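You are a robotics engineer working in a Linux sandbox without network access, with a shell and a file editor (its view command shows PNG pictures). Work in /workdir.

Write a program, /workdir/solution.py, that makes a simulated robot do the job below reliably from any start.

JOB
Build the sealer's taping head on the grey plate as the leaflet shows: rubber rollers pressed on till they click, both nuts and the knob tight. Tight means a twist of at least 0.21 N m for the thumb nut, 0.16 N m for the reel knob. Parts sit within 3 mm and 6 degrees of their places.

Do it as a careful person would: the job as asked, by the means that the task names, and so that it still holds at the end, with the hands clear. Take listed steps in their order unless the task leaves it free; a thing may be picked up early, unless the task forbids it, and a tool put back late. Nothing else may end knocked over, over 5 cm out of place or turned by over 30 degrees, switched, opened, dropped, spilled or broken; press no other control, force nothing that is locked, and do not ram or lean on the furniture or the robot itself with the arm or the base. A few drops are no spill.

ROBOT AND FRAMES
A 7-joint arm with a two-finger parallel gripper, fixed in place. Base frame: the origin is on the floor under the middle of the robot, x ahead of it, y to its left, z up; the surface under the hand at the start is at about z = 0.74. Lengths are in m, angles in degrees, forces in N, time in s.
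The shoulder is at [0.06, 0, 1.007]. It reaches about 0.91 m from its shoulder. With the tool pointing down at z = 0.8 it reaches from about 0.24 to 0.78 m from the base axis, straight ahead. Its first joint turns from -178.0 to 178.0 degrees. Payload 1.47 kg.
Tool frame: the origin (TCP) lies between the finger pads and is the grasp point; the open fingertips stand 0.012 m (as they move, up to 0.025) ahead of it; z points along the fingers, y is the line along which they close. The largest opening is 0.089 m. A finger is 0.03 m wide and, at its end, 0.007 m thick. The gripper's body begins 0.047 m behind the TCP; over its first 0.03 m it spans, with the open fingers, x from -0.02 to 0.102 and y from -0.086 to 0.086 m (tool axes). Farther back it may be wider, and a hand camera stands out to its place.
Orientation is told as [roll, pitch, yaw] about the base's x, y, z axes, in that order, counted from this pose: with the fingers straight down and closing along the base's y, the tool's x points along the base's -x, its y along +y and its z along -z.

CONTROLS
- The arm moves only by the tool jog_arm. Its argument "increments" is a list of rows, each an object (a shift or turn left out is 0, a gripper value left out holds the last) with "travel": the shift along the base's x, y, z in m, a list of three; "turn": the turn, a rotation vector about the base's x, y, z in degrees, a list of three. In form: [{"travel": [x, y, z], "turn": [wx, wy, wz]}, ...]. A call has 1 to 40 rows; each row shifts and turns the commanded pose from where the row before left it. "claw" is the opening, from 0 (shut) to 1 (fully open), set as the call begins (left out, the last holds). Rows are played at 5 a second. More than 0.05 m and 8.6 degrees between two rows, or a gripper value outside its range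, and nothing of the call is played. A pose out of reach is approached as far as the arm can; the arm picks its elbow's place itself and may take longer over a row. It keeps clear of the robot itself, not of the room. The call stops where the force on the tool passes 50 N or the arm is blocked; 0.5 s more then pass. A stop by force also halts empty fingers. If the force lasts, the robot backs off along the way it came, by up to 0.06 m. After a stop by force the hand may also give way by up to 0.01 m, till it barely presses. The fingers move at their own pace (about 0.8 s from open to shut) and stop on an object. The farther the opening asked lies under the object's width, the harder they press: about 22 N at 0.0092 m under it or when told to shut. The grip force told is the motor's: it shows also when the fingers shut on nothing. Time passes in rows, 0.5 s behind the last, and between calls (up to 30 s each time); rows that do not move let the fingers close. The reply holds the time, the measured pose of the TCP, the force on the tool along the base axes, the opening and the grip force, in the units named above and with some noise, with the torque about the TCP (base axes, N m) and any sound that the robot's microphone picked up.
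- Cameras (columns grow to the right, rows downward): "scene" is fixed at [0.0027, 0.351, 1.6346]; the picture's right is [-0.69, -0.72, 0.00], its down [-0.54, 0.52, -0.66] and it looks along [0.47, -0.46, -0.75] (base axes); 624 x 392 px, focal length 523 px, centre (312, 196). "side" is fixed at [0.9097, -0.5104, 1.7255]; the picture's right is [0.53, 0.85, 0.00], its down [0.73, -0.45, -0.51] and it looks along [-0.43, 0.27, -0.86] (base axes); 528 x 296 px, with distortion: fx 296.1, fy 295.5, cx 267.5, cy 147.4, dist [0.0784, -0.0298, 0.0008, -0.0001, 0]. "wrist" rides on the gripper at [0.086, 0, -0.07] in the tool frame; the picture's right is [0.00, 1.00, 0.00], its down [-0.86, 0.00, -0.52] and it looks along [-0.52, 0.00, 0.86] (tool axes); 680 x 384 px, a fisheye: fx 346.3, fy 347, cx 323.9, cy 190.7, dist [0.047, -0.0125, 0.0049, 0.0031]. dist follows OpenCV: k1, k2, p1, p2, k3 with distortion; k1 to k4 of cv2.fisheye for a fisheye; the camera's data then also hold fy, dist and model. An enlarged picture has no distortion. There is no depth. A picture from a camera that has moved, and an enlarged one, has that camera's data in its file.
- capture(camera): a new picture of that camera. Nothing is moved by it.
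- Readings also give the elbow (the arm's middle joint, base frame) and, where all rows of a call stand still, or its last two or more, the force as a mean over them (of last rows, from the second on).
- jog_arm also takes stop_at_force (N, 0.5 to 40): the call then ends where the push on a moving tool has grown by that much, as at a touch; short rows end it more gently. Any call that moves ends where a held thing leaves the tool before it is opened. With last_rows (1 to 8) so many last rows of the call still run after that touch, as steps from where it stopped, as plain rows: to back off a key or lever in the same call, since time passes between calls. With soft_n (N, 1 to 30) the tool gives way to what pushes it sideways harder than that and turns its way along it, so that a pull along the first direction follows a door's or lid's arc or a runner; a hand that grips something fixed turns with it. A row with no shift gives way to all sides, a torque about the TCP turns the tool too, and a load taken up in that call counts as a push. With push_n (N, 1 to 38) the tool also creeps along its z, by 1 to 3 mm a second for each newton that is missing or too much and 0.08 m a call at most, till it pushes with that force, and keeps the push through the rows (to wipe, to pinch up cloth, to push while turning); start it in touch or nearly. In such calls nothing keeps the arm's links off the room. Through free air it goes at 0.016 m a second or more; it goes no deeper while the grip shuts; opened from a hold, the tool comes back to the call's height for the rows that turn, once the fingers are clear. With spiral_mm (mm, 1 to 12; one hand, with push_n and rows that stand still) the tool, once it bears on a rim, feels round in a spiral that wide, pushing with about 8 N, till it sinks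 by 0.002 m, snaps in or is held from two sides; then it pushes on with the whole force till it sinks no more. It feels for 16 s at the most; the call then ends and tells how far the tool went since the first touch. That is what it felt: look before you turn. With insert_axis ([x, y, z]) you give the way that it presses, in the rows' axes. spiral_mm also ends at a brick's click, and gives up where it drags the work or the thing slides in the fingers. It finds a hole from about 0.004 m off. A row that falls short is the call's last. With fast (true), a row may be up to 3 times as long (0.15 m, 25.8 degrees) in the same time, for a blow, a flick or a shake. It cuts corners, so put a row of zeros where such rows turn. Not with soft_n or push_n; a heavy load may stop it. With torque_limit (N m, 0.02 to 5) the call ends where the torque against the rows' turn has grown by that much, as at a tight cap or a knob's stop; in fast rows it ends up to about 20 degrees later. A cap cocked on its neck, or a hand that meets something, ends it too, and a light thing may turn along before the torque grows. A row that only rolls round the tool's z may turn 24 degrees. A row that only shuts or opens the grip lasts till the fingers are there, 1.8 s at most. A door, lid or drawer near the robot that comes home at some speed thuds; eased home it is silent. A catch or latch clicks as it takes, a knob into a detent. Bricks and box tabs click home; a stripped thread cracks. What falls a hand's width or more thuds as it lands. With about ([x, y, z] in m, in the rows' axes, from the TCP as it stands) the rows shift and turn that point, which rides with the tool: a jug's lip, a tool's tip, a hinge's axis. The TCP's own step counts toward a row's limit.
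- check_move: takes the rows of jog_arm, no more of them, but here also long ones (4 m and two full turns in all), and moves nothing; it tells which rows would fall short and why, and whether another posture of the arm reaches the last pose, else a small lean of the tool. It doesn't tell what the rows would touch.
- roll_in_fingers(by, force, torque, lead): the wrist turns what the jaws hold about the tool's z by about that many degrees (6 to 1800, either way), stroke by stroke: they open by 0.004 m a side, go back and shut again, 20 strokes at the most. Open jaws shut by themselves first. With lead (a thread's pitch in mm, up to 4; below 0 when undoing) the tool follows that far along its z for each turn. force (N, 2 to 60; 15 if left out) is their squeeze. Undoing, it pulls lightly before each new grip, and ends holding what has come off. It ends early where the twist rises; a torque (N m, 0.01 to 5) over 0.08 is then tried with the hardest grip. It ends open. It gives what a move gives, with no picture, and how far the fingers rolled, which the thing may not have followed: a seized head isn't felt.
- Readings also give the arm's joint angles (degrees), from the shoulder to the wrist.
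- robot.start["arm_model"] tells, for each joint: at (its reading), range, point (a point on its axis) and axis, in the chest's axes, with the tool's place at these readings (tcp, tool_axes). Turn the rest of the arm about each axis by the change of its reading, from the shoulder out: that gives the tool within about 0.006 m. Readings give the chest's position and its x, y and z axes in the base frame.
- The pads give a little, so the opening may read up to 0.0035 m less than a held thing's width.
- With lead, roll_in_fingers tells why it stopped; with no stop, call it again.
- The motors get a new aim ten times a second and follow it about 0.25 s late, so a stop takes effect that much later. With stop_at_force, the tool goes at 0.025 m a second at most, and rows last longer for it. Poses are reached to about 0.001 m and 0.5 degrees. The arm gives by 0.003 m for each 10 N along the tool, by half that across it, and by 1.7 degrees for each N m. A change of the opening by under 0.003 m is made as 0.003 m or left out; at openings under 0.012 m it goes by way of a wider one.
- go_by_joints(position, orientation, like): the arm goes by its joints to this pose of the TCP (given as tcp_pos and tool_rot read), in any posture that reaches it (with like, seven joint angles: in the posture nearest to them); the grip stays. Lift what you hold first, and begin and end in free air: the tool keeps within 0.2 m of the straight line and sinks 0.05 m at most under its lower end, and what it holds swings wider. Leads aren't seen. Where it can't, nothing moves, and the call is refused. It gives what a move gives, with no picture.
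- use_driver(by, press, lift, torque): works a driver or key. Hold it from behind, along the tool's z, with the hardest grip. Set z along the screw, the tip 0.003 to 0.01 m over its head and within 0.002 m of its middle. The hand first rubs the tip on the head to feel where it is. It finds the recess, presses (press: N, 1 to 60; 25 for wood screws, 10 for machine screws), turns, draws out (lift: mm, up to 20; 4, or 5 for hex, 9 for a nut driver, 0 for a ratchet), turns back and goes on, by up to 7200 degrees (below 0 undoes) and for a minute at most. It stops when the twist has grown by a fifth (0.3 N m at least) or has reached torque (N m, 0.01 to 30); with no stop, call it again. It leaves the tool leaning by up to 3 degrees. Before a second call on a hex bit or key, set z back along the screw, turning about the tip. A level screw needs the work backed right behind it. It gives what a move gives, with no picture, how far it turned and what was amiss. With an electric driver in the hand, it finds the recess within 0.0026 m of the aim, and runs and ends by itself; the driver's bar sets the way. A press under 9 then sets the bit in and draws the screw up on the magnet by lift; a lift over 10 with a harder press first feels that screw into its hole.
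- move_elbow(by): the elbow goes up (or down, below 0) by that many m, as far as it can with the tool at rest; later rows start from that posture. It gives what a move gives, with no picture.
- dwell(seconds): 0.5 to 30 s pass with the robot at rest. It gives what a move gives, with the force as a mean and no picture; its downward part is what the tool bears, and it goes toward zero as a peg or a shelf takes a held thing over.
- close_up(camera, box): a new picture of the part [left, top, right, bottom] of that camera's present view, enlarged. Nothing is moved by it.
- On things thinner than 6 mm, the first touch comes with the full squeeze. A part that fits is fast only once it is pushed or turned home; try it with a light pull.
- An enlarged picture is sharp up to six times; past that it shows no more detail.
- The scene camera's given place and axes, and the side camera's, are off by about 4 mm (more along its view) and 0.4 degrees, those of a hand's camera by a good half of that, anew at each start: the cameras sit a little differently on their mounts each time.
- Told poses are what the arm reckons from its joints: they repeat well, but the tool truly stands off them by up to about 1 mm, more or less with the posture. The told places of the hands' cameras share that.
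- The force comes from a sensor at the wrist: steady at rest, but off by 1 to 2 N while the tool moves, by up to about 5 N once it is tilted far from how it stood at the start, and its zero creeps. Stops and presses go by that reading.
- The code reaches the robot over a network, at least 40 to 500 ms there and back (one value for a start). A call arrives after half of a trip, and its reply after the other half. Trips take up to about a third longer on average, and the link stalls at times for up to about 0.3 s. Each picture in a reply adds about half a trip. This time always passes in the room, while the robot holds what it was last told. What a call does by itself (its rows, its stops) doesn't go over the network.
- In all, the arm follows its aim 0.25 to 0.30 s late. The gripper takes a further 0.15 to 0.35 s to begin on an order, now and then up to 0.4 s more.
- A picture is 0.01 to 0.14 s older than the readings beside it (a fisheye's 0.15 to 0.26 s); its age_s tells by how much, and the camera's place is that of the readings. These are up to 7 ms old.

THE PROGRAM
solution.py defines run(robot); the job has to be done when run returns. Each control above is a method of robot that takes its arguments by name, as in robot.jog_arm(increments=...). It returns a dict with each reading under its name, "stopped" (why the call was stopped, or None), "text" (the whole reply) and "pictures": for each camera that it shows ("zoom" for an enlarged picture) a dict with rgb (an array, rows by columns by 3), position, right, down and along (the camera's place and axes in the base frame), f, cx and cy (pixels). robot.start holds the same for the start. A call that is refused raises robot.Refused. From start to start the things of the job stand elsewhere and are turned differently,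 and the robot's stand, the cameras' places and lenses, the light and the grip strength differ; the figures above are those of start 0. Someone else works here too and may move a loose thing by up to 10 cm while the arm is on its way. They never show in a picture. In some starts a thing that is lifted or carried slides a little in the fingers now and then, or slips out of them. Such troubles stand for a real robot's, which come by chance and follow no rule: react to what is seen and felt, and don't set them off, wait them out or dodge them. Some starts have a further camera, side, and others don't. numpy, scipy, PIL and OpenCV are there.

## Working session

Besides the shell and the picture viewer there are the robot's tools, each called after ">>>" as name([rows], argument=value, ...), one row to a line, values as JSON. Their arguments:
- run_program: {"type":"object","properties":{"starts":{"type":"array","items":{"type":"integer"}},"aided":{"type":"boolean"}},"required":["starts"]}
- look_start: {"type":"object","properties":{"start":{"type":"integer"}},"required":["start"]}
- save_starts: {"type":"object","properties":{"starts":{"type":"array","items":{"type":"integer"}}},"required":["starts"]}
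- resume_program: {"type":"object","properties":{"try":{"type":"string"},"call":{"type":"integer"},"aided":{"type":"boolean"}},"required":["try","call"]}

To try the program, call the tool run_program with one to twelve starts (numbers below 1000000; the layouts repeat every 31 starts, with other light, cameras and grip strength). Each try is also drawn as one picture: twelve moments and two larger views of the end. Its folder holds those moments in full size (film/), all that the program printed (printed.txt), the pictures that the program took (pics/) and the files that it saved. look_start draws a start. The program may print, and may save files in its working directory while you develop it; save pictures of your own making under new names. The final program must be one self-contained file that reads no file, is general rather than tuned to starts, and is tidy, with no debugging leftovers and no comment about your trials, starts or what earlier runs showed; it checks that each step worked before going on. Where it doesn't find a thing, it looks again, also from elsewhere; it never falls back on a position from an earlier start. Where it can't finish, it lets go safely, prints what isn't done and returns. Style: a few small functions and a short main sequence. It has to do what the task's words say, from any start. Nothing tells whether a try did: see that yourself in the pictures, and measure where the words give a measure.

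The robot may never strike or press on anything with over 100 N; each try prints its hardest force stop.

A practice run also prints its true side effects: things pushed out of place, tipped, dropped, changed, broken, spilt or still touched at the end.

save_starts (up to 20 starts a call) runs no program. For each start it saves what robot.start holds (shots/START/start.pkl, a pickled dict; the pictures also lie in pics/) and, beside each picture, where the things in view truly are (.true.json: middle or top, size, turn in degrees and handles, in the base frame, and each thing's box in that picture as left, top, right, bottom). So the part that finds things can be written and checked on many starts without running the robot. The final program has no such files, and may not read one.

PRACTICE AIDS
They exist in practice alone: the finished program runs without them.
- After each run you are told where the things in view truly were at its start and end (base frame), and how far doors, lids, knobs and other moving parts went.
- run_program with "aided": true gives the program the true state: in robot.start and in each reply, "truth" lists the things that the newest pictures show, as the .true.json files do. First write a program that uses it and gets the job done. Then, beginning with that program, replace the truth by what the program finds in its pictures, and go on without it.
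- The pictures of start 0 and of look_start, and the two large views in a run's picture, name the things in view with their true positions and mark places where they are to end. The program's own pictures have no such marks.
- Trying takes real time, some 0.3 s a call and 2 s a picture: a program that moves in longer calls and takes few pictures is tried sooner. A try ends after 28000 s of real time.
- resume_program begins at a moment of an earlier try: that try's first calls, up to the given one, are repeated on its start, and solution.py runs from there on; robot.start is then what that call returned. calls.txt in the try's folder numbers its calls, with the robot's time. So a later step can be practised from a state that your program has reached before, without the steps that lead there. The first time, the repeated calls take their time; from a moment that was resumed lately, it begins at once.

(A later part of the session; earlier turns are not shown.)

```bash
cd /workdir && cat m_arm.py m_plan.py
```

```text
# ---------------------------------------------------------------- the arm

WIDEST = 0.089
DOWN = pose(turn=(0, 180, 0))
MAST = fill([cyl(-112, 170, 35, 740, 1500)], 0.02)  # on the robot's stand
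CLEAR_OF_MAST = 105  # beyond this bearing the robot has to swing its elbow round the mast


def frame(axes, origin):
    T = pose(origin)
    T[:3, :3] = Rotation.from_matrix(np.transpose(axes)).as_matrix()
    return T


class Arm:
    """Kinematics, for the posture with the elbow up and in the upright plane through the wrist."""

    def __init__(self, start):
        model, chest = start['arm_model'], frame(start['chest axes'], start['chest position'])
        self.points, self.axes = apply(chest, model['point']), np.array(model['axis']) @ chest[:3, :3].T
        self.at, (low, high) = np.array(model['at']), np.transpose(model['range'])
        self.low, self.high = low + [15, 15, 0, 33, 55, 25, 7], high - [15, 15, 0, 5, 55, 15, 7]
        self.tool, self.shoulder = chest @ frame(model['tool_axes'], model['tcp']), self.points[0]
        self.column = fill([cyl(*self.shoulder[:2] / MM, 100, TABLE / MM, self.shoulder[2] / MM + 60)], 0.02)

    def forward(self, joints):
        """The tool's pose, and a point and the direction of each joint's axis."""
        T, points, axes = np.eye(4), [], []
        for turn, point, axis in zip(Rotation.from_rotvec(self.axes * (joints - self.at)[:, None], degrees=True).as_matrix(),
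                                     self.points, self.axes):
            points.append(apply(T, point))
            axes.append(T[:3, :3] @ axis)
            T[:3, 3] += T[:3, :3] @ (point - turn @ point)
            T[:3, :3] = T[:3, :3] @ turn
        return T @ self.tool, np.array(points), np.array(axes)

    def bearing(self, point):
        return np.degrees(np.arctan2(point[1] - self.shoulder[1], point[0] - self.shoulder[0]))

    def solve(self, goal):
        """Joint angles for a tool pose, or None if it is not within comfortable reach."""
        bearing = self.bearing(apply(goal, (0, 0, -0.25)))
        spin = bearing - np.degrees(np.arctan2(-goal[0, 1], goal[1, 1])) + 180
        for bend in (55, -25):
            joints = self.converge(np.array([bearing, 25, 0, 80, 0, bend, spin], float), goal)
            if joints is not None and ((joints > self.low) & (joints < self.high)).all():
                return joints
        return None

    def converge(self, joints, goal):
        used = [0, 1, 3, 4, 5, 6]
        for _ in range(15):
            T, points, axes = self.forward(joints)
            error = np.append(goal[:3, 3] - T[:3, 3], np.radians(rotation_of(goal @ inv(T))))
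            if abs(error).max() < 1e-3:
                return (joints + 180) % 360 - 180
            jacobian = np.hstack([np.cross(axes, T[:3, 3] - points), axes]).T
            change = np.degrees(np.linalg.lstsq(jacobian[:, used], error, rcond=1e-3)[0])
            joints[used] += change / max(1, abs(change).max() / 25)
        return None


class Trouble(Exception):
    """A step that did not work out."""


class Hand:
    """The gripper and the hand camera, commanded by absolute poses."""

    def __init__(self, robot):
        self.robot, self.reading, self.arm = robot, robot.start, Arm(robot.start)
        self.lens = robot.start['pictures']['wrist']
        self.told_mount = self.mount = inv(self.pose) @ frame([self.lens[k] for k in ('right', 'down', 'along')], self.lens['position'])
        self.aim, self.sounds = self.pose, ''

    @property
    def pose(self):
        turn = Rotation.from_euler('xyz', self.reading['tool_rot'], degrees=True)
        return pose(self.reading['tcp_pos'], turn.as_rotvec(degrees=True)) @ DOWN

    @property
    def opening(self):
        return self.reading['gripper_width']

    @property
    def joints(self):
        return np.array(self.reading['joint angles'])

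    def do(self, control, aim=None, **arguments):
        """Call a control; returns why it stopped early, or None."""
        try:
            self.reading = getattr(self.robot, control)(**arguments)
        except self.robot.Refused as why:
            raise Trouble(f'{control} was refused: {why}')
        pressing = np.linalg.norm(self.reading['force']) > 8
        followed = aim is not None and not self.reading['stopped'] and (pressing or apart(aim, self.pose) <= 3 * MM)
        self.aim = aim if followed else self.pose
        self.sounds += str(self.reading.get('heard') or '')
        return self.reading['stopped']

    def move(self, goal, stride=0.03, **options):
        """Go in a straight line."""
        shift, turn = goal[:3, 3] - self.aim[:3, 3], rotation_of(goal @ inv(self.aim))
        count = min(int(max(np.linalg.norm(shift) / stride, np.linalg.norm(turn) / 7)) + 1, 39)
        rows = [{'travel': (shift / count).tolist(), 'turn': (turn / count).tolist()}] * count + [{}]
        stopped = self.do('jog_arm', goal, increments=rows, **options)
        if stopped and 'left the tool' in stopped:
            raise Trouble('the part has slipped out of the fingers')
        return stopped

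    def reach(self, goal, **options):
        """Go in a straight line, and get there."""
        for _ in range(3):
            stopped = self.move(goal, **options)
            if stopped:
                raise Trouble(stopped)
            if apart(goal, self.pose) <= 3 * MM:
                return
        raise Trouble('the arm fell short')

    def fly(self, goal, joints):
        """Go by the joints through free air; returns whether the robot found a way."""
        angles = Rotation.from_matrix((goal @ DOWN)[:3, :3]).as_euler('xyz', degrees=True)
        try:
            stopped = self.do('go_by_joints', goal, position=goal[:3, 3].tolist(), orientation=angles.tolist(), like=joints.tolist())
        except Trouble:
            return False
        if stopped:
            raise Trouble(stopped)
        return True

    def carry(self, joints):
        """Go to a posture at a gentle pace, so that a part that slips is not thrown; the elbow is set right piece by piece."""
        pieces = int((abs(joints - self.joints) / (20, 20, 20, 20, 30, 30, 60)).max()) + 1
        for posture in np.linspace(self.joints, joints, pieces + 1)[1:]:
            goal = self.arm.forward(posture)[0]
            stopped = self.move(goal, stride=0.02)
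            if stopped:
                raise Trouble(stopped)
            if abs(self.joints - posture).max() > 8 or apart(goal, self.pose) > 3 * MM:
                self.fly(goal, posture)

    def grip(self, opening):
        self.do('jog_arm', self.aim, increments=[{}] * 6, claw=float(np.clip(opening / WIDEST, 0, 1)))

    def look(self):
        return View(self.robot.capture(camera='wrist')['pictures']['wrist'], self.pose, self.opening)

    def look_closely(self, points):
        """An enlarged picture of the part of the view that holds the points."""
        pixels = project(self.lens, apply(inv(self.pose @ self.mount), points))
        size = np.array(self.lens['rgb'].shape[1::-1])
        half = np.clip(np.ptp(pixels, axis=0).max() / 2 + 25, 70, size.min() / 2)
        middle = np.clip((pixels.min(0) + pixels.max(0)) / 2, half, size - half)
        region = [int(edge) for edge in (*(middle - half), *(middle + half))]
        return View(self.robot.close_up(camera='wrist', box=region)['pictures']['zoom'], self.pose, self.opening)


# ---------------------------------------------------------------- planning grasps

PAD, CARRY = 11 * MM, TABLE + 0.115
ANY = tuple(range(0, 360, 15))
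Grip = namedtuple('Grip', 'frame width spare shift', defaults=(16 * MM, 0))
Plan = namedtuple('Plan', 'grip place tool goal')


def across(height, width, spins=(0,), aside=0):
    """Grips that close across a part's axis (mm, degrees)."""
    return [Grip(pose((0, 0, height * MM), (0, 0, spin)) @ DOWN @ pose((0, aside * MM, 0)), width * MM) for spin in spins]


def endwise(length):
    return [Grip(pose((0, 0, length / 2 * MM), (90, 0, 0)), length * MM)]


def tube_grips(length, width):
    return endwise(length) + across(length / 2, width)


GRIPS = {'long arm': across(45, 18, ANY), 'short arm': across(45, 18, ANY), 'knurled roller': across(44, 22),
         'guide roller': across(44, 19), 'spacer': across(47, 16), 'cover': across(13.5, 40, (0, 180)), 'nut': across(14, 27.5),
         'red roller': across(37, 34), 'black roller': across(37, 34), 'brush': across(37, 34, (90, 270)),
         'hub': across(58, 22, ANY), 'tape': across(41, 19, aside=44.5) + across(41, 19, aside=-44.5), 'knob': across(16, 39)}
OTHER_GRIPS = {'knurled roller': tube_grips(55, 22), 'guide roller': tube_grips(55, 19), 'spacer': tube_grips(58, 16),
               'red roller': tube_grips(50, 34) + across(13, 34), 'black roller': tube_grips(50, 34) + across(13, 34),
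               'nut': endwise(14.7) + across(10, 27.5), 'knob': endwise(19.7) + across(13, 39),
               'brush': endwise(48) + across(37, 34, aside=-8) + across(37, 34, (180,), 8),
               'cover': across(18, 3, (0, 180), 18.5) + across(18, 3, (0, 180), -18.5)}
TO_LET_GO = 8 * MM


def awkward_grips(kind):
    """Grips for a part that has fallen or is hemmed in: the fingers open less, and may stand to one side."""
    return [grip._replace(spare=10 * MM, shift=shift * MM) for grip in GRIPS[kind] + OTHER_GRIPS.get(kind, []) for shift in (0, -7, 7)]


def likenesses(thing):
    """The turns that leave a part as it was."""
    spins = [pose(turn=(0, 0, spin)) for spin in (ANY if thing.kind in ROUND else [0])]
    reversible = thing.kind in TUBES + ('tape', 'brush') and not thing.keyed
    return spins + [spin @ end_for_end(thing.kind) for spin in spins if reversible]


@cache
def hand_boxes(opening):
    """Middles and half sizes of boxes around the hand, in the tool frame; the first two are the fingertips."""
    wide = opening / 2 / MM + 45
    solids = finger_solids(opening) + [box(-20, 20, -wide, wide, -77, -47), box(0, 118, -30, 30, -125, -50),
                                       box(-40, 40, -65, 65, -170, -77), box(-68, 0, -28, 28, -155, -78),
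                                       box(-48, 48, -48, 48, -290, -170)]
    return np.array([[(s.x, s.y, (s.z0 + s.z1) / 2), (s.a, s.b, (s.z1 - s.z0) / 2)] for s in solids]).transpose(1, 0, 2)


def undersides(tool, opening):
    """How low each of the hand's boxes comes."""
    middles, halves = hand_boxes(opening)
    return apply(tool, middles)[:, 2] - halves @ abs(tool[2, :3])


def gap(tool, opening, points):
    """The distance from the hand to the nearest of the points (30 mm at most)."""
    middles, halves = hand_boxes(opening)
    local = apply(inv(tool), points)
    local = local[((local > (middles - halves).min(0) - 0.03) & (local < (middles + halves).max(0) + 0.03)).all(1)]
    return np.linalg.norm(np.maximum(abs(local[:, None] - middles) - halves, 0), axis=2).min(initial=0.03)


def forearm_gap(arm, joints, points):
    """The room around the forearm and the wrist's housing, taken as a row of balls."""
    _, pivots, axes = arm.forward(joints)
    middles = pivots[5] - np.vstack([np.outer(np.linspace(0, 0.3, 7), axes[4]), np.outer((-0.04, 0.04), axes[5])])
    tall = points[points[:, 2] > middles[:, 2].min() - 0.09]
    return min(middles[:, 2].min() - TABLE, np.linalg.norm(tall[:, None] - middles, axis=2).min(initial=1)) - 0.06


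def tilt(T):
    return np.degrees(np.arccos(min(abs(T[2, 2]), 1)))


def merit(arm, tool, opening, points, floor):
    """How good a pose is to take or leave a part in (roomy, upright, easy to reach); not above zero if it won't do."""
    room = undersides(tool, opening)[2:].min() - floor - 2 * MM
    room = room > 0 and min(room, gap(tool, opening, points[points[:, 2] > floor + MM]), gap(tool, opening, MAST) - 0.015)
    joints = [arm.solve(raised(tool, height)) for height in (0, CARRY - floor + 0.015)] if room > 1.5 * MM else [None]
    if any(q is None for q in joints) or abs(joints[0] - joints[1]).max() > 50 or forearm_gap(arm, joints[0], points) < 5 * MM:
        return 0
    strain = 0.3 * tilt(tool) + 40 * abs(tool[2, 1]) + (joints[0][4] / 50) ** 2 + (joints[0][6] / 70) ** 2
    return 30 + 12 * np.log(min(room, 12 * MM) / MM) - strain - max(joints[0][0] - CLEAR_OF_MAST, 0)


def clear_of_floors(hold, width, rests):
    """The tool's pose on a part, slid along the pads till the fingers clear the floor in each rest; None if it leans too far."""
    for place, floor in rests:
        tool = place @ hold
        if tool[2, 2] > -0.45 or abs(tool[2, 1]) > 0.55:
            return None
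        up = tool[2, :3] * (1, 0, 1)
        hold = hold @ pose(up / (up @ up) * max(floor - undersides(tool, width)[:2].min(), 0))
    return hold if all(undersides(place @ hold, width)[2:].min() > floor + 4 * MM for place, floor in rests) else None


def grasps(arm, thing, grips, leans, goal, points):
    """The ways to take a part that will also do for leaving it as it rests in the goal, each with its worth."""
    floor, later = bottom(thing.kind, thing.pose), (goal, bottom(thing.kind, goal))
    places, higher = [thing.pose @ likeness for likeness in likenesses(thing)], points[points[:, 2] > floor + MM]
    for grip, lean in product(grips, leans):
        reach, opening = finger_reach(grip.width), grip.width + grip.spare
        centred = grip.frame @ pose(turn=(0, lean, 0)) @ pose((grip.shift, 0, PAD - reach))
        for place in places:
            hold = clear_of_floors(centred, grip.width, [later, (place, floor + 2 * MM)])
            if hold is None:
                continue
            x, _, z = apply(inv(hold), grip.frame[:3, 3])
            depth, tool = min(0.015 - abs(x), reach - z, 8 * MM) / MM, place @ hold
            if depth > -1 and gap(hold, opening, cloud(thing.kind)) > MM and gap(tool, grip.width, higher) > 2 * MM:
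                value = merit(arm, tool, opening, points, floor) * ((depth + 1.5) / 9.5) ** 0.3
                if value > 0:
                    yield value / (1 + sum(abs(tool - other).max() < 0.3 for other in thing.shunned)), Plan(grip, place, tool, None)


def best_goal(arm, kind, grip, held, goals, points, suits=lambda index: True):
    """The merit of the best suitable goal for a part that is held in this way, and that goal."""
    values = [merit(arm, goal @ inv(held), grip.width + TO_LET_GO, points, bottom(kind, goal)) for goal in goals]
    return next(((values[k], goals[k]) for k in np.argsort(values)[::-1] if values[k] > 0 and suits(k)), (0, None))


def plan(arm, thing, grips, leans, goals, points, suits=lambda index: True):
    """The best way to take a part and bring it to one of the goals, or None."""
    ways = sorted(grasps(arm, thing, grips, leans, goals[0], points), key=lambda pair: -pair[0]) if goals else []
    found, record = None, 0
    for value, way in ways[:30]:
        if value > record + 2:
            other, goal = best_goal(arm, thing.kind, way.grip, inv(way.tool) @ way.place, goals, points, suits)
            if min(value, other) > record:
                found, record = way._replace(goal=goal), min(value, other)
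    return found


def ways_to_rest(kind):
    return sorted(RESTS.get(kind, [UPRIGHT]) + [(0, -90, 0)] * (kind in ROUND), key=np.linalg.norm)


def free_places(arm, kind, turn, table, points):
    """Poses for a part on bare table, well inside its edges and within easy reach."""
    def leeway(spots):
        return np.minimum(taken.query(spots[:, :2])[0], table.margin(spots) - 0.04)

    taken, spots, goals = cKDTree(points[:, :2]), np.insert(np.mgrid[-1:1:0.015, -1:1:0.015].reshape(2, -1).T, 2, TABLE, 1), []
    spots = spots[(abs(np.hypot(*(spots - arm.shoulder)[:, :2].T) - 0.48) < 0.17) & (arm.bearing(spots.T) < CLEAR_OF_MAST)]
    worth = leeway(spots)
    for _ in range(6):
        spot = spots[worth.argmax()]
        worth[np.linalg.norm(spots - spot, axis=1) < 0.08] = -1
        goals += [pose(spot, (0, 0, yaw)) @ resting(kind, turn) for yaw in range(0, 360, 30)]
    rooms = [leeway(apply(goal, some(cloud(kind), 200))).min() for goal in goals]
    return [goal for goal, room in zip(goals, rooms) if room > np.clip(max(rooms) - 4 * MM, 5 * MM, 18 * MM)]


def plan_regrasp(arm, thing, table, points, seats):
    """A way to stand a part up ready for its seat; or to put it where it can be turned on from; or just to move it."""
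    def leads_on(goal):
        moved = Thing(kind, goal, thing.keyed)
        if goal[2, 2] > 0.99:
            return not seats or plan(arm, moved, GRIPS[kind], [0], seats, points)
        grips, then, least = (GRIPS[kind], UPRIGHT, 25) if goal[2, 2] > -0.99 else (awkward_grips(kind), LYING, 15)
        return any(value > least for value, _ in grasps(arm, moved, grips, (30, -30, 60, -60), resting(kind, then), points))

    kind = thing.kind
    for choosy, turn in product((True, False), ways_to_rest(kind)):
        goals = free_places(arm, kind, turn, table, points)
        suits = cache(lambda index: not choosy or leads_on(goals[index]))
        for grips, every in ((GRIPS[kind], 10 if any(turn) else 5), (awkward_grips(kind), 15)):
            found = plan(arm, thing, grips, range(-180, 180, every), goals, points, suits)
            if found:
                return found
    return None


def plan_drag(arm, thing, table, points):
    """The pose for the closed fingertips on top of a part (None if there is none), and the shift that takes it into the open."""
    def openness(shift):
        room = sum(min(higher.query(thing.outline + part * shift)[0].min(), 0.03) for part in (0.2, 0.6, 1))
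        return room + min(table.margin(thing.middle + shift), 0.06) - max(np.linalg.norm(thing.middle + shift - arm.shoulder), 0.8)

    higher = cKDTree(points[points[:, 2] > bottom(thing.kind, thing.pose) + MM])
    shift = max((apply(pose(turn=(0, 0, yaw)), (0.05, 0, 0)) for yaw in ANY), key=openness)
    crest = thing.points[thing.points[:, 2] > thing.points[:, 2].max() - MM]
    distances = np.linalg.norm(crest - arm.shoulder, axis=1)
    spot = crest[distances < distances.min() + 8 * MM].mean(0)
    tools = [pose(spot, (0, 0, spin)) @ DOWN @ pose(turn=(0, lean, 0)) @ pose((0.015 * (lean > 0), 0, -finger_reach(0)))
             for spin, lean in product(ANY, (0, 25, 50))]
    value, tool = top((min(merit(arm, at, 0, points, TABLE) for at in (tool, pose(shift) @ tool)), tool) for tool in tools)
    return tool if value > 0 else None, shift


# ---------------------------------------------------------------- the leaflet's steps

Step = namedtuple('Step', 'kind base seat tip yaws')


def step(kind, at, height, tip, yaws=ANY, base='plate'):
    """A part, its seat on the plate or on an arm (mm), the height of the pin's tip, and the turns that it may have."""
    return Step(kind, base, pose(np.array([*at, height]) * MM), (tip - height) * MM, yaws)


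STEPS = [step('long arm', ROW[1], DECK, 68, [-99]), step('short arm', ROW[4], DECK, 68, [-78]),
         step('knurled roller', ROW[2], DECK, 68), step('guide roller', ROW[3], DECK, 68),
         step('spacer', ROW[0], DECK, 88), step('spacer', ROW[5], DECK, 88),
         step('cover', (-62.65, 45), DECK + 58, 88, [0, 180]),
         step('nut', ROW[0], DECK + 63, 88), step('nut', ROW[5], DECK + 63, 88),
         step('red roller', (92, 0), 7.3, 60, base='long arm'), step('black roller', (74, 0), 7.3, 60, base='short arm'),
         step('brush', (-63.7, -30), DECK, 36, [0]), step('hub', SPINDLE, DECK, 87, [0, 90, 180, 270]),
         step('tape', SPINDLE, DECK + 3, DECK + 45), step('knob', SPINDLE, DECK + 64, 87)]
```

```bash
cd /workdir && cat m_bench.py v_search.py; cat t_log.py
```

```text
# ---------------------------------------------------------------- the bench as it has been seen

BEARINGS = np.arange(-144, 121, 12)
LIKELY = 1.05  # the least score of a place that is worth going to
STOCK = [kind for kind in TONES for _ in range({'plate': 0, 'nut': 2, 'spacer': 2}.get(kind, 1))]


def looked_at(camera):
    """The spot at the table's height that a fixed camera is aimed at."""
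    position, along = np.array(camera['position']), np.array(camera['along'])
    return position + along * (TABLE - position[2]) / along[2]


class Bench:
    """The things on the table, the one in the fingers, and the ways between them."""

    def __init__(self, robot):
        self.hand = Hand(robot)
        self.arm, self.things, self.doubted, self.first_views, self.misses = self.hand.arm, [], [], [], 0
        self.load = self.held = self.grip = self.table = self.wanted = None
        self.facing = self.arm.bearing(looked_at(robot.start['pictures']['scene']))
        self.rounds = cycle((0.53, 0.48, 0.56, 0.43, 0.6))

    def others(self, thing):
        return [other for other in self.things if other is not thing]

    def obstacles(self, thing):
        fixed = [self.arm.column] + ([self.table.wall] if self.table else [])
        return np.vstack([other.points for other in self.others(thing)] + fixed)

    def get(self, kind):
        return next(thing for thing in self.things if thing.kind == kind)

    def over(self, bearing, radius, height):
        """The tool upright at this place, with its camera on the far side."""
        return pose((*self.arm.shoulder[:2], height), (0, 0, bearing)) @ pose((radius, 0, 0), (0, 0, 180)) @ DOWN

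    def carried(self, tool):
        """Points of the fingertips and of what they hold."""
        points = apply(self.held, some(cloud(self.load.kind), 300)) if self.load else np.zeros((0, 3))
        return apply(tool, np.vstack([points, (0, 0, 0.025)]))

    def aloft(self, tool):
        lowest = min(undersides(tool, self.hand.opening).min(), self.carried(tool)[:, 2].min())
        return raised(tool, max(CARRY - lowest, 0))

    def is_clear(self, route, points):
        """Whether the hand and its load pass everything on a route through these postures."""
        opening, tree = self.hand.opening, cKDTree(points)
        for start, end in zip(route, route[1:]):
            for joints in np.linspace(start, end, 20)[1:-1]:
                tool = self.arm.forward(joints)[0]
                room = min(gap(tool, opening, points), tree.query(self.carried(tool))[0].min(), forearm_gap(self.arm, joints, points))
                if room < 0.015 or self.aloft(tool)[2, 3] > tool[2, 3] + 0.02:
                    return False
        return True

    def rise(self):
        if self.aloft(self.hand.aim)[2, 3] > self.hand.aim[2, 3] + 3 * MM:
            self.hand.reach(self.aloft(self.hand.aim))

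    def travel(self, goal):
        """Go up, over everything, and down to the goal."""
        self.rise()
        top, points = self.aloft(goal), self.obstacles(self.load)
        leave, enter = (self.over(self.arm.bearing(T[:3, 3]), 0.45, TABLE + 0.25) for T in (self.hand.pose, goal))
        for stops in ([top], [leave, top], [enter, top], [leave, enter, top]):
            postures = [self.arm.solve(stop) for stop in stops]
            if any(joints is None for joints in postures):
                raise Trouble('the place is out of reach')
            if self.is_clear([self.hand.joints, *postures], points[points[:, 2] > TABLE + 0.05]):
                break
        for stop, joints in zip(stops, postures):
            if self.load or not self.hand.fly(stop, joints):
                self.hand.carry(joints)
        self.hand.reach(goal)

    def scan(self, bearings, radius=0.53):
        """Views from high up at these bearings, as far as the table goes and there is room."""
        views, points = [], self.obstacles(self.load)
        for bearing in sorted(bearings, reverse=bool(self.arm.bearing(self.hand.pose[:3, 3]) > np.mean(bearings))):
            tool = self.over(bearing, radius, TABLE + 0.32) @ pose(turn=(20, 0, 0)) @ pose(turn=(0, 0, -90))
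            if not self.table or self.table.margin(tool[:3, 3]) > -0.17 and gap(tool, WIDEST, points) > 0.025:
                self.travel(tool)
                views.append(self.hand.look())
        return views

    def around(self, point):
        """The bearings from which a thing is in view that lies up to a hand's length from this point."""
        width = np.degrees(0.15 / np.hypot(*(point - self.arm.shoulder)[:2])) + 12
        return BEARINGS[abs(BEARINGS - np.clip(self.arm.bearing(point), BEARINGS[0], BEARINGS[-1])) < width]

    def layers(self, views):
        if not views:
            raise Trouble('there is no room to look from')
        return self.table.erased_from(Layers(views, self.hand.mount, self.table.white))

    def calibrate(self, plate):
        """Look at the plate with the hand turned four ways, to learn how the camera sits on it."""
        spot, views = apply(plate.pose, (-0.06, 0.02, 0)), []
        radius = min(np.hypot(*(spot - self.arm.shoulder)[:2]), 0.58)
        for twist, height in ((-135, 0.23), (-45, 0.135), (45, 0.23), (135, 0.135)):
            self.travel(self.over(self.arm.bearing(spot), radius, TABLE + height) @ pose(turn=(0, 0, twist)))
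            views.append(self.hand.look())
        spread, mount_spread = (5, 5, 0.3, 0.05, 0.05, 2), (3, 3, 4, 0.3, 0.3, 0.3)
        fits = [fit(views, nudged(self.hand.told_mount, (0, 0, z)), Thing('plate', nudged(plate.pose, (x, y, 0))),
                    spread, (6, 4, 2.5, 1.5, 1, 1, 0.7), mount_spread=mount_spread)
                for x, y, z in product((-6, 0, 6), (-9, -4.5, 0, 4.5, 9), (-5, 0, 5))]
        plate.pose, mount, _ = max(fits, key=lambda result: result[2])
        plate.pose, mount, share = fit(views, mount, plate, spread, (4, 3, 2.5, 2, 1.5, 1.5, 1, 1, 0.7), mount_spread=mount_spread)
        if share < 0.28:
            raise Trouble('the plate is not where it was seen')
        self.hand.mount = mount

    def likeliest(self, layers, kind, known):
        """A list with the likeliest place of a thing, if it is likely at all."""
        return [thing for score, thing in locate(layers, self.table, kind, known)[:1] if score > LIKELY]

    def survey(self):
        """Find the table, starting where the scene camera looks and away from the wall; then the plate, then everything else."""
        self.things, self.table, first = [], None, (BEARINGS > self.facing - 25) & (BEARINGS < self.facing + 85)
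        views = self.scan(BEARINGS[first], next(self.rounds))
        self.table = Table(Layers(views, self.hand.mount, rungs=1), self.facing)
        self.first_views = views + self.scan(BEARINGS[~first])
        self.things = self.likeliest(self.layers(self.first_views), 'plate', [])
        if not self.things:
            raise Trouble('the plate is not to be seen')
        self.calibrate(self.get('plate'))
        layers = self.layers(self.first_views)
        for kind in STOCK:
            self.things += self.likeliest(layers, kind, self.things)

    def follow(self, base, place):
        """Move a base to a newly measured pose, and with the plate everything that is fitted on it."""
        change = place @ inv(base.pose)
        for thing in self.things:
            if thing is base or thing.fitted and base.kind == 'plate':
                thing.pose = change @ thing.pose

    def find_plate_again(self):
        plate = self.get('plate')
        for found in self.likeliest(self.layers(self.scan(self.around(plate.middle))), 'plate', []):
            place = pose(turn=(0, 0, (rotation_of(found.pose @ inv(plate.pose))[2] + 90) % 180 - 90)) @ plate.pose
            place[:2, 3] = found.pose[:2, 3]
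            self.follow(plate, place)

    def from_two_sides(self, thing):
        """Enlarged pictures of a thing from its left and its right, from as near as there is room."""
        views, points, bearing = [], self.obstacles(thing), self.arm.bearing(thing.middle)
        radius = np.clip(np.hypot(*(thing.middle - self.arm.shoulder)[:2]), 0.35, 0.64)
        for twist in (90, -90):
            tools = [self.over(bearing, min(radius, far), TABLE + height) @ pose(turn=(0, 0, twist))
                     for far, height in ((0.64, 0.15), (0.54, 0.2), (0.45, 0.28))]
            self.travel(next((tool for tool in tools if gap(tool, WIDEST, points) > 0.02), tools[-1]))
            views.append(self.hand.look_closely(thing.outline))
        return views

    def examine(self, thing):
        """Measure a part from two sides, however it lies; returns whether it is there."""
        def rested(guess):
            share, found = settle(guess, views, mount, others, (7, 4, 3, 2), loose=4)
            rest = Thing(thing.kind, at_rest(found, others))
            hovering = min(abs(bottom(thing.kind, found.pose) - floor_under(found, others)), 5 * MM)
            return share - 0.03 * hovering / MM, rest

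        views, mount, others = self.from_two_sides(thing), self.hand.mount, self.others(thing)
        rough, found = -1, thing
        for tries in (variants, propped, variants):
            rough, found = top([(rough, found), *map(rested, tries(found))])
        share, found = settle(found, views, mount, others, (3, 2))
        thing.sure = min(rough, share) * min(1.4 * in_sight(found, views, mount, others), 1) > 0.8 * enough(thing.kind)
        if thing.sure:
            thing.pose = found.pose
        return thing.sure

    def doubts(self, thing):
        """How often such a thing was thought to be at this place, and was not."""
        return sum(map(thing.is_like, self.doubted))

    def look_on_pin(self):
        """Take down the wanted part if it has dropped onto its pin."""
        kind, views = self.wanted.kind, self.from_two_sides(self.wanted)
        guesses = [Thing(kind, raised(self.wanted.pose, height)) for height in (0, 8 * MM)]
        share, thing = top(settle(guess, views, self.hand.mount, self.things, (4, 3, 2, 1.5), loose=1) for guess in guesses)
        if share > enough(kind) + 0.05 * (self.doubts(thing) + 1):
            thing.sure = True
            self.things.append(thing)

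    def search(self, kind, bearings, least):
        """Scan for a part, and examine the likeliest places: rather those that look new and have not failed before."""
        views = self.scan(bearings, next(self.rounds))
        hopes = {thing: score - 0.4 * looks_the_same(thing, self.hand.mount, views, self.first_views) - 0.35 * self.doubts(thing)
                 for score, thing in locate(self.layers(views), self.table, kind, self.things)}
        for thing in sorted((thing for thing in hopes if hopes[thing] > least), key=hopes.get, reverse=True)[:3]:
            if self.examine(thing):
                return self.things.append(thing)
            self.doubted.append(thing)
        if kind == self.wanted.kind:
            self.look_on_pin()

    def lose(self, thing):
        """A part is not where it was: look for it nearby."""
        self.things.remove(thing)
        self.doubted.append(thing)
        self.search(thing.kind, self.around(thing.middle), least=LIKELY)

    def spare(self, kind):
        """The nearest loose part of this kind; if none is known, the whole table is searched."""
        loose = [thing for thing in self.things if thing.kind == kind and not thing.fitted]
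        if not loose:
            self.search(kind, BEARINGS - 6, least=0)
        return min(loose, key=lambda thing: np.linalg.norm(thing.middle - self.hand.pose[:3, 3]), default=None)


TONES = {'plate': (-.73, -.07, .11), 'cover': (-.25, .09, -.55), 'leaflet': (-.55, .1, -.54), 'peg board': (-.2, -.07, .1),
         'tape': (-.29, .2, -.37), 'hub': (-.6, -.68, .12), 'long arm': (-.42, -.33, .31), 'short arm': (.07, -.01, .04),
         'red roller': (-.62, .84, 0), 'black roller': (-1.08, -.01, .07), 'brush': (-.38, .47, -.55),
         'knob': (-.97, -.02, .09), 'nut': (-.62, .17, -.62), 'knurled roller': (-.5, .13, -.44),
         'guide roller': (-.48, -.48, -.23), 'spacer': (-.2, -.01, .03)}
POLISHED = (-.12, -.02, .06)  # a lying spacer: lighter or darker than the table by what it mirrors, but always bluer
RUBBERS = ('red roller', 'black roller')
TUBES = ('knurled roller', 'guide roller', 'spacer') + RUBBERS
CAPS = ('nut', 'knob')
ROUND = TUBES + CAPS + ('tape',)
DECKS = {'plate': DECK * MM, 'peg board': 8 * MM}
UPRIGHT, LYING, OVERTURNED = (0, 0, 0), (0, 90, 0), (180, 0, 0)
RESTS = {'leaflet': [(60, 0, 0)], 'brush': [UPRIGHT, (-90, 0, 0), (90, 0, 0), LYING]}
RESTS |= dict.fromkeys(RUBBERS, [LYING, UPRIGHT])
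RESTS |= dict.fromkeys(('knurled roller', 'guide roller', 'spacer', 'tape'), [UPRIGHT, LYING])
RESTS |= dict.fromkeys(('long arm', 'short arm'), [UPRIGHT, (92, 0, 0), (-92, 0, 0)])
RESTS |= dict.fromkeys(CAPS, [UPRIGHT, LYING, OVERTURNED])


def bottom(kind, place):
    return apply(place, cloud(kind))[:, 2].min()


def resting(kind, turn):
    """A part turned so, with the middle of its first solid over the origin and its lowest point at zero."""
    T, first = pose(turn=turn), SHAPES[kind][0]
    middle = apply(T, (first.x, first.y, (first.z0 + first.z1) / 2))
    lowest = bottom(kind, T) if any(turn) and kind != 'leaflet' else 0
    return pose((-middle[0], -middle[1], -lowest)) @ T


def some(rows, count):
    return rows[np.random.default_rng(0).permutation(len(rows))[:count]]


def marks(solids, rest):
    """What shows of a resting part from above: rows of edge points with tangents, face points, and points around it."""
    eye = apply(inv(rest), (0, 0, 1))
    points, tangents = edges(solids, eye, CELL)
    rims = np.hstack([apply(rest, points), tangents @ rest[:3, :3].T])
    faces = fill(solids[:1] + [s for s in solids if s.kind == 'hole'], CELL)
    faces = apply(rest, faces[~hidden(faces + 1.5 * MM * rest[2, :3], eye, solids, 0.2 * MM)])
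    around = apply(rest, edges(solids[:1], eye, CELL)[0])
    around[:, :2] += 6 * MM * np.sign(around[:, :2])
    return rims[(abs(rims[:, 5]) < 0.9) & (rims[:, 2] < RUNGS * RUNG)], faces, around


class Template:
    """A part that rests in a given way, to be tried at cells of the layers."""

    def __init__(self, layers, kind, rest):
        self.polished = kind == 'spacer' and abs(rest[2, 2]) < 0.5
        self.layers, self.tone = layers, np.float32(POLISHED if self.polished else TONES[kind])
        self.grey = abs(self.tone[1:]).max() < 0.15
        self.leeway = np.float32((0.35 if self.grey else 0.8, *np.hypot((0.14, 0.18), 0.35 * self.tone[1:])))
        self.rims, self.faces, self.around = marks(SHAPES[kind], rest)
        self.streaks = np.hstack([self.faces, 0 * self.faces + rest[:3, 2]])

    def outline(self, cells, rims, yaw=0):
        headings = np.exp(-2j * (np.arctan2(rims[:, 4], rims[:, 3]) + np.radians(yaw))).astype(np.complex64)
        return sum((self.layers.edges.take(cells + offset, mode='clip') * heading).real
                   for offset, heading in zip(self.layers.offsets(rims[:, :3], yaw), headings)) / len(rims)
< truncated lines 279-494 >
... log('    REFUSED', name, e); raise
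            if r.get('truth'): TRUTH[0] = r['truth']
            if 'tcp_pos' in r and name not in ('capture', 'close_up'):
                extra = [l[:110] for l in r['text'].split('\n') if l.split(':')[0] not in _STD and not l.startswith(('joints allow', 'stopped in', 'truth', 'mean force', 'strokes')) and l.strip()]
                if r['stopped'] or name == 'roll_in_fingers' or k.get('claw') == 0 or r.get('heard'):
                    log('   ', name[:4], 's%s' % k['stop_at_force'] if 'stop_at_force' in k else 'shut' if k.get('claw') == 0 else '', 'F', np.array(r['force']), 'z %.1f w %.1f g %.0f' % (r['tcp_pos'][2] * 1e3 - 740, r['gripper_width'] * 1e3, r['grip_force']), re.sub(r'the force on the tool changed.*|; the commanded.*|stopped in ', '', r['stopped'] or '')[:80], r.get('heard') or '', r.get('fingers rolled') or '')
            return r
        return call
def draw(v, mount, things, name):
    im = v.data['rgb'].copy()
    for kind, P, colour in things:
        tc = inv(v.tool @ mount) @ P
        p, _ = edges(SHAPES[kind], inv(tc)[:3, 3], .002); p = p[~hidden(apply(mount @ tc, p), mount[:3, 3], v.fingers, .0007)]
        for u in project(v.data, apply(tc, p)):
            if v.inside(u): cv2.circle(im, (int(u[0] * 8), int(u[1] * 8)), 7, colour, -1, cv2.LINE_AA, 3)
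    cv2.imwrite(name, im[..., ::-1])
def _pack(views): return [(v.data, v.tool, 2 * (abs(v.fingers[1].y) - v.fingers[1].b)) for v in views]
def _dump(who, views, mount, kind, P0, P, others, spread=None, reaches=None, pivot=None):
    for i, v in enumerate(views[:2]): draw(v, mount, [(kind, P, (255, 0, 255))], f'f{CALLS[0]:04d}_{who}{"b" * i}_{kind.split()[0]}.jpg')
    pickle.dump((_pack(views), mount, kind, P0, spread, reaches, [(o.kind, o.pose) for o in others], pivot), open(f'f{CALLS[0]:04d}_{who}_{kind.split()[0]}.pkl', 'wb'))
_fit = fit; LAST = [None]
def fit(views, mount, thing, spread, reaches, others=(), pivot=None, mount_spread=None):
    P, M, share = _fit(views, mount, thing, spread, reaches, others, pivot, mount_spread)
    who = _sys._getframe(1).f_code.co_name; SHARES.append(share); LAST[0] = views
    if who == 'look_at_load' and spread[0] == 1 or who in ('take_aim', 'height_over_seat'):
        pv = thing.pose if pivot is None else pivot
        if who == 'take_aim': log('  fit', who, thing.kind, vec(inv(pv) @ P @ inv(thing.pose) @ pv), '%.2f' % share, versus(thing.kind, P))
        _dump(who, views, mount, thing.kind, thing.pose, P, others, spread, reaches, pivot)
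    return P, M, share
_calibrate = Bench.calibrate
def _cal(self, plate):
    P = plate.pose
    try: _calibrate(self, plate)
    finally:
        log('  calib', vec(inv(P) @ plate.pose), 'mount', vec(inv(self.hand.told_mount) @ self.hand.mount), '%.2f>%.2f' % (max(SHARES[-46:-1]), SHARES[-1]), versus('plate', plate.pose))
        _dump('calibrate', LAST[0], self.hand.mount, 'plate', P, plate.pose, [])
Bench.calibrate = _cal
_confirm = confirm; _lose = Bench.lose; PENDING = []
def _lost(self, thing):
    while PENDING: PENDING.pop()()
    log('  LOSE', thing.kind); _lose(self, thing)
Bench.lose = _lost
def confirm(bench, thing, reaches):
    n, m, P = len(SHARES), thing.middle, thing.pose
    def tell():
        S = SHARES[n:]
        if not S: return
        log('  conf', thing.kind, (thing.middle - m) / MM, rotation_of(thing.pose @ inv(P)), '%.2f' % S[0], 'multi %.2f' % max(S[1:10]) if len(S) > 2 else '', 'flip %.2f' % S[-1] if len(S) in (2, 11) else '', versus(thing.kind, thing.pose))
        _dump('confirm', LAST[0], bench.hand.mount, thing.kind, P, thing.pose, bench.others(thing), None, reaches)
    PENDING.append(tell)
    try: return _confirm(bench, thing, reaches)
    finally:
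        while PENDING: PENDING.pop()()
_examine = Bench.examine
def _exam(self, thing):
    n, m, P = len(SHARES), thing.middle, thing.pose; ok = _examine(self, thing)
    log('  exam', thing.kind, 'ok' if ok else 'FAILED', m / MM, (thing.middle - m) / MM, rotation_of(thing.pose @ inv(P)), 'best %.2f last %.2f' % (max(SHARES[n:]), SHARES[-1]), versus(thing.kind, thing.pose))
    _dump('examine', LAST[0], self.hand.mount, thing.kind, P, thing.pose, self.others(thing)); return ok
Bench.examine = _exam
SHARES = []; T0 = _time.time(); CAP = 6000
NAMES={'taping head plate':'plate','long swing arm':'long arm','short swing arm':'short arm','spacer tube':'spacer','wiping brush':'brush','cover plate':'cover','reel hub':'hub','parcel tape roll':'tape','thumb nut':'nut','reel knob':'knob'}
def versus(kind, P):
    T = [t for t in TRUTH[0] or [] if NAMES.get(t['name'], t['name']) == kind or t['name'] == 'rubber roller' and kind in ('red roller', 'black roller')]
    if not T: return ''
    c = apply(P, (cloud(kind).min(0) + cloud(kind).max(0)) / 2); t = min(T, key=lambda t: np.linalg.norm(c - t['centre'])); d = (t['centre'] - c) / MM
    return f"TRUE {d} tilt {t['tilt']}/{tilt(P):.0f}" if abs(d).max() > 3 or abs(min(t['tilt'], 180 - t['tilt']) - tilt(P)) > 2 or kind in TORQUES and (t['tilt'] > 135) != (P[2, 2] < -.7) else ''
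_locate = locate
def locate(layers, table, kind, *a):
    C = _locate(layers, table, kind, *a)
    if not C or BENCH[0] or C[0][0] < 1.5 or versus(kind, C[0][1].pose): log('  locate', kind, [(round(float(q), 2), c.middle / MM, round(tilt(c.pose))) for q, c in C[:3]], versus(kind, C[0][1].pose) if C else '')
    return C
_take = take
def take(bench, thing, way):
    log('TAKE', thing.kind, thing.middle / MM, 'tilt %.0f/%.0f' % (tilt(way.tool), np.degrees(np.arccos(thing.pose[2, 2].clip(-1, 1)))), '>%.0f/%.0f' % (tilt(way.goal @ inv(way.place) @ way.tool), tilt(way.goal)), 'awk%.0f' % (way.grip.width / MM) if way.grip.spare < .012 else '', bench.arm.solve(way.tool).round())
    _take(bench, thing, way)
_look_at_load = look_at_load
def look_at_load(bench, target):
    before = bench.held; v = _look_at_load(bench, target); d = vec(bench.held @ inv(before))
    log('  load', bench.load.kind, d, '%.2f' % SHARES[-8], '%.2f' % max(SHARES[-7:]), versus(bench.load.kind, bench.load.pose))
    draw(v, bench.hand.mount, [(bench.load.kind, bench.load.pose, (255, 0, 255))], f'f{CALLS[0]:04d}_load_{bench.load.kind.split()[0]}.jpg')
    return v
_put_on = put_on
def put_on(bench, step, goal):
    goal = _put_on(bench, step, goal); h = bench.hand
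    if step.kind in TORQUES:
        R = inv(goal @ inv(bench.held))[:3, :3]; P = h.pose @ bench.held
        log('  ENGAGED', step.kind, 'off %s F %s' % tuple(np.round(v, 2).tolist() for v in (R @ (P - goal)[:3, 3] / MM, R @ np.array(h.reading['force']))))
    return goal
_hos = height_over_seat
def height_over_seat(bench, thing, goal):
    h = _hos(bench, thing, goal); log('  seat', thing.kind, h if h is None else '%.1f' % (h / MM), '%.2f' % max(SHARES[-2:]), versus(thing.kind, goal)); return h
_fit_part = fit_part
def fit_part(bench, step):
    BENCH[0] = bench; h = bench.hand
    pickle.dump((h.mount, h.told_mount, vars(bench.table), [(t.kind, t.pose, t.fitted) for t in bench.things], [s is step for s in STEPS].index(True)), open(f'state{CALLS[0]:04d}.pkl', 'wb'))
    log('STEP', step.kind, 'clock %.0f wall %.0f cpu %.0f' % (h.reading['clock'], _time.time() - T0, _time.process_time()))
    return _fit_part(bench, step)
_layers = Bench.layers
def _lay(self, views):
    pickle.dump((self.hand.mount, vars(self.table), _pack(views), [(t.kind, t.pose) for t in self.things]), open(f'scan{CALLS[0]:04d}.pkl', 'wb'))
    if not self.things: log('  table', vec(self.table.pose), self.table.white * 100, len(views))
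    return _layers(self, views)
Bench.layers = _lay
_run = run
RESUME = None
def run(robot):
    robot = _Robot(robot)
    try:
        if RESUME:
            mount, told, table, things, k = pickle.loads(RESUME)
            def survey(b):
                b.hand.mount, b.hand.told_mount, b.table = mount, told, Table.__new__(Table); vars(b.table).update(table)
                for kind, P, fitted in things: b.things.append(Thing(kind, P)); b.things[-1].fitted = fitted; b.things[-1].sure = P[2, 2] > .99
                b.first_views = b.scan(BEARINGS)
            Bench.survey = survey; del STEPS[:k]
        _run(robot)
    except Exception:
        import traceback; log(traceback.format_exc()); _print("CRASH")
    log('END wall %.0f' % (_time.time() - T0))
```

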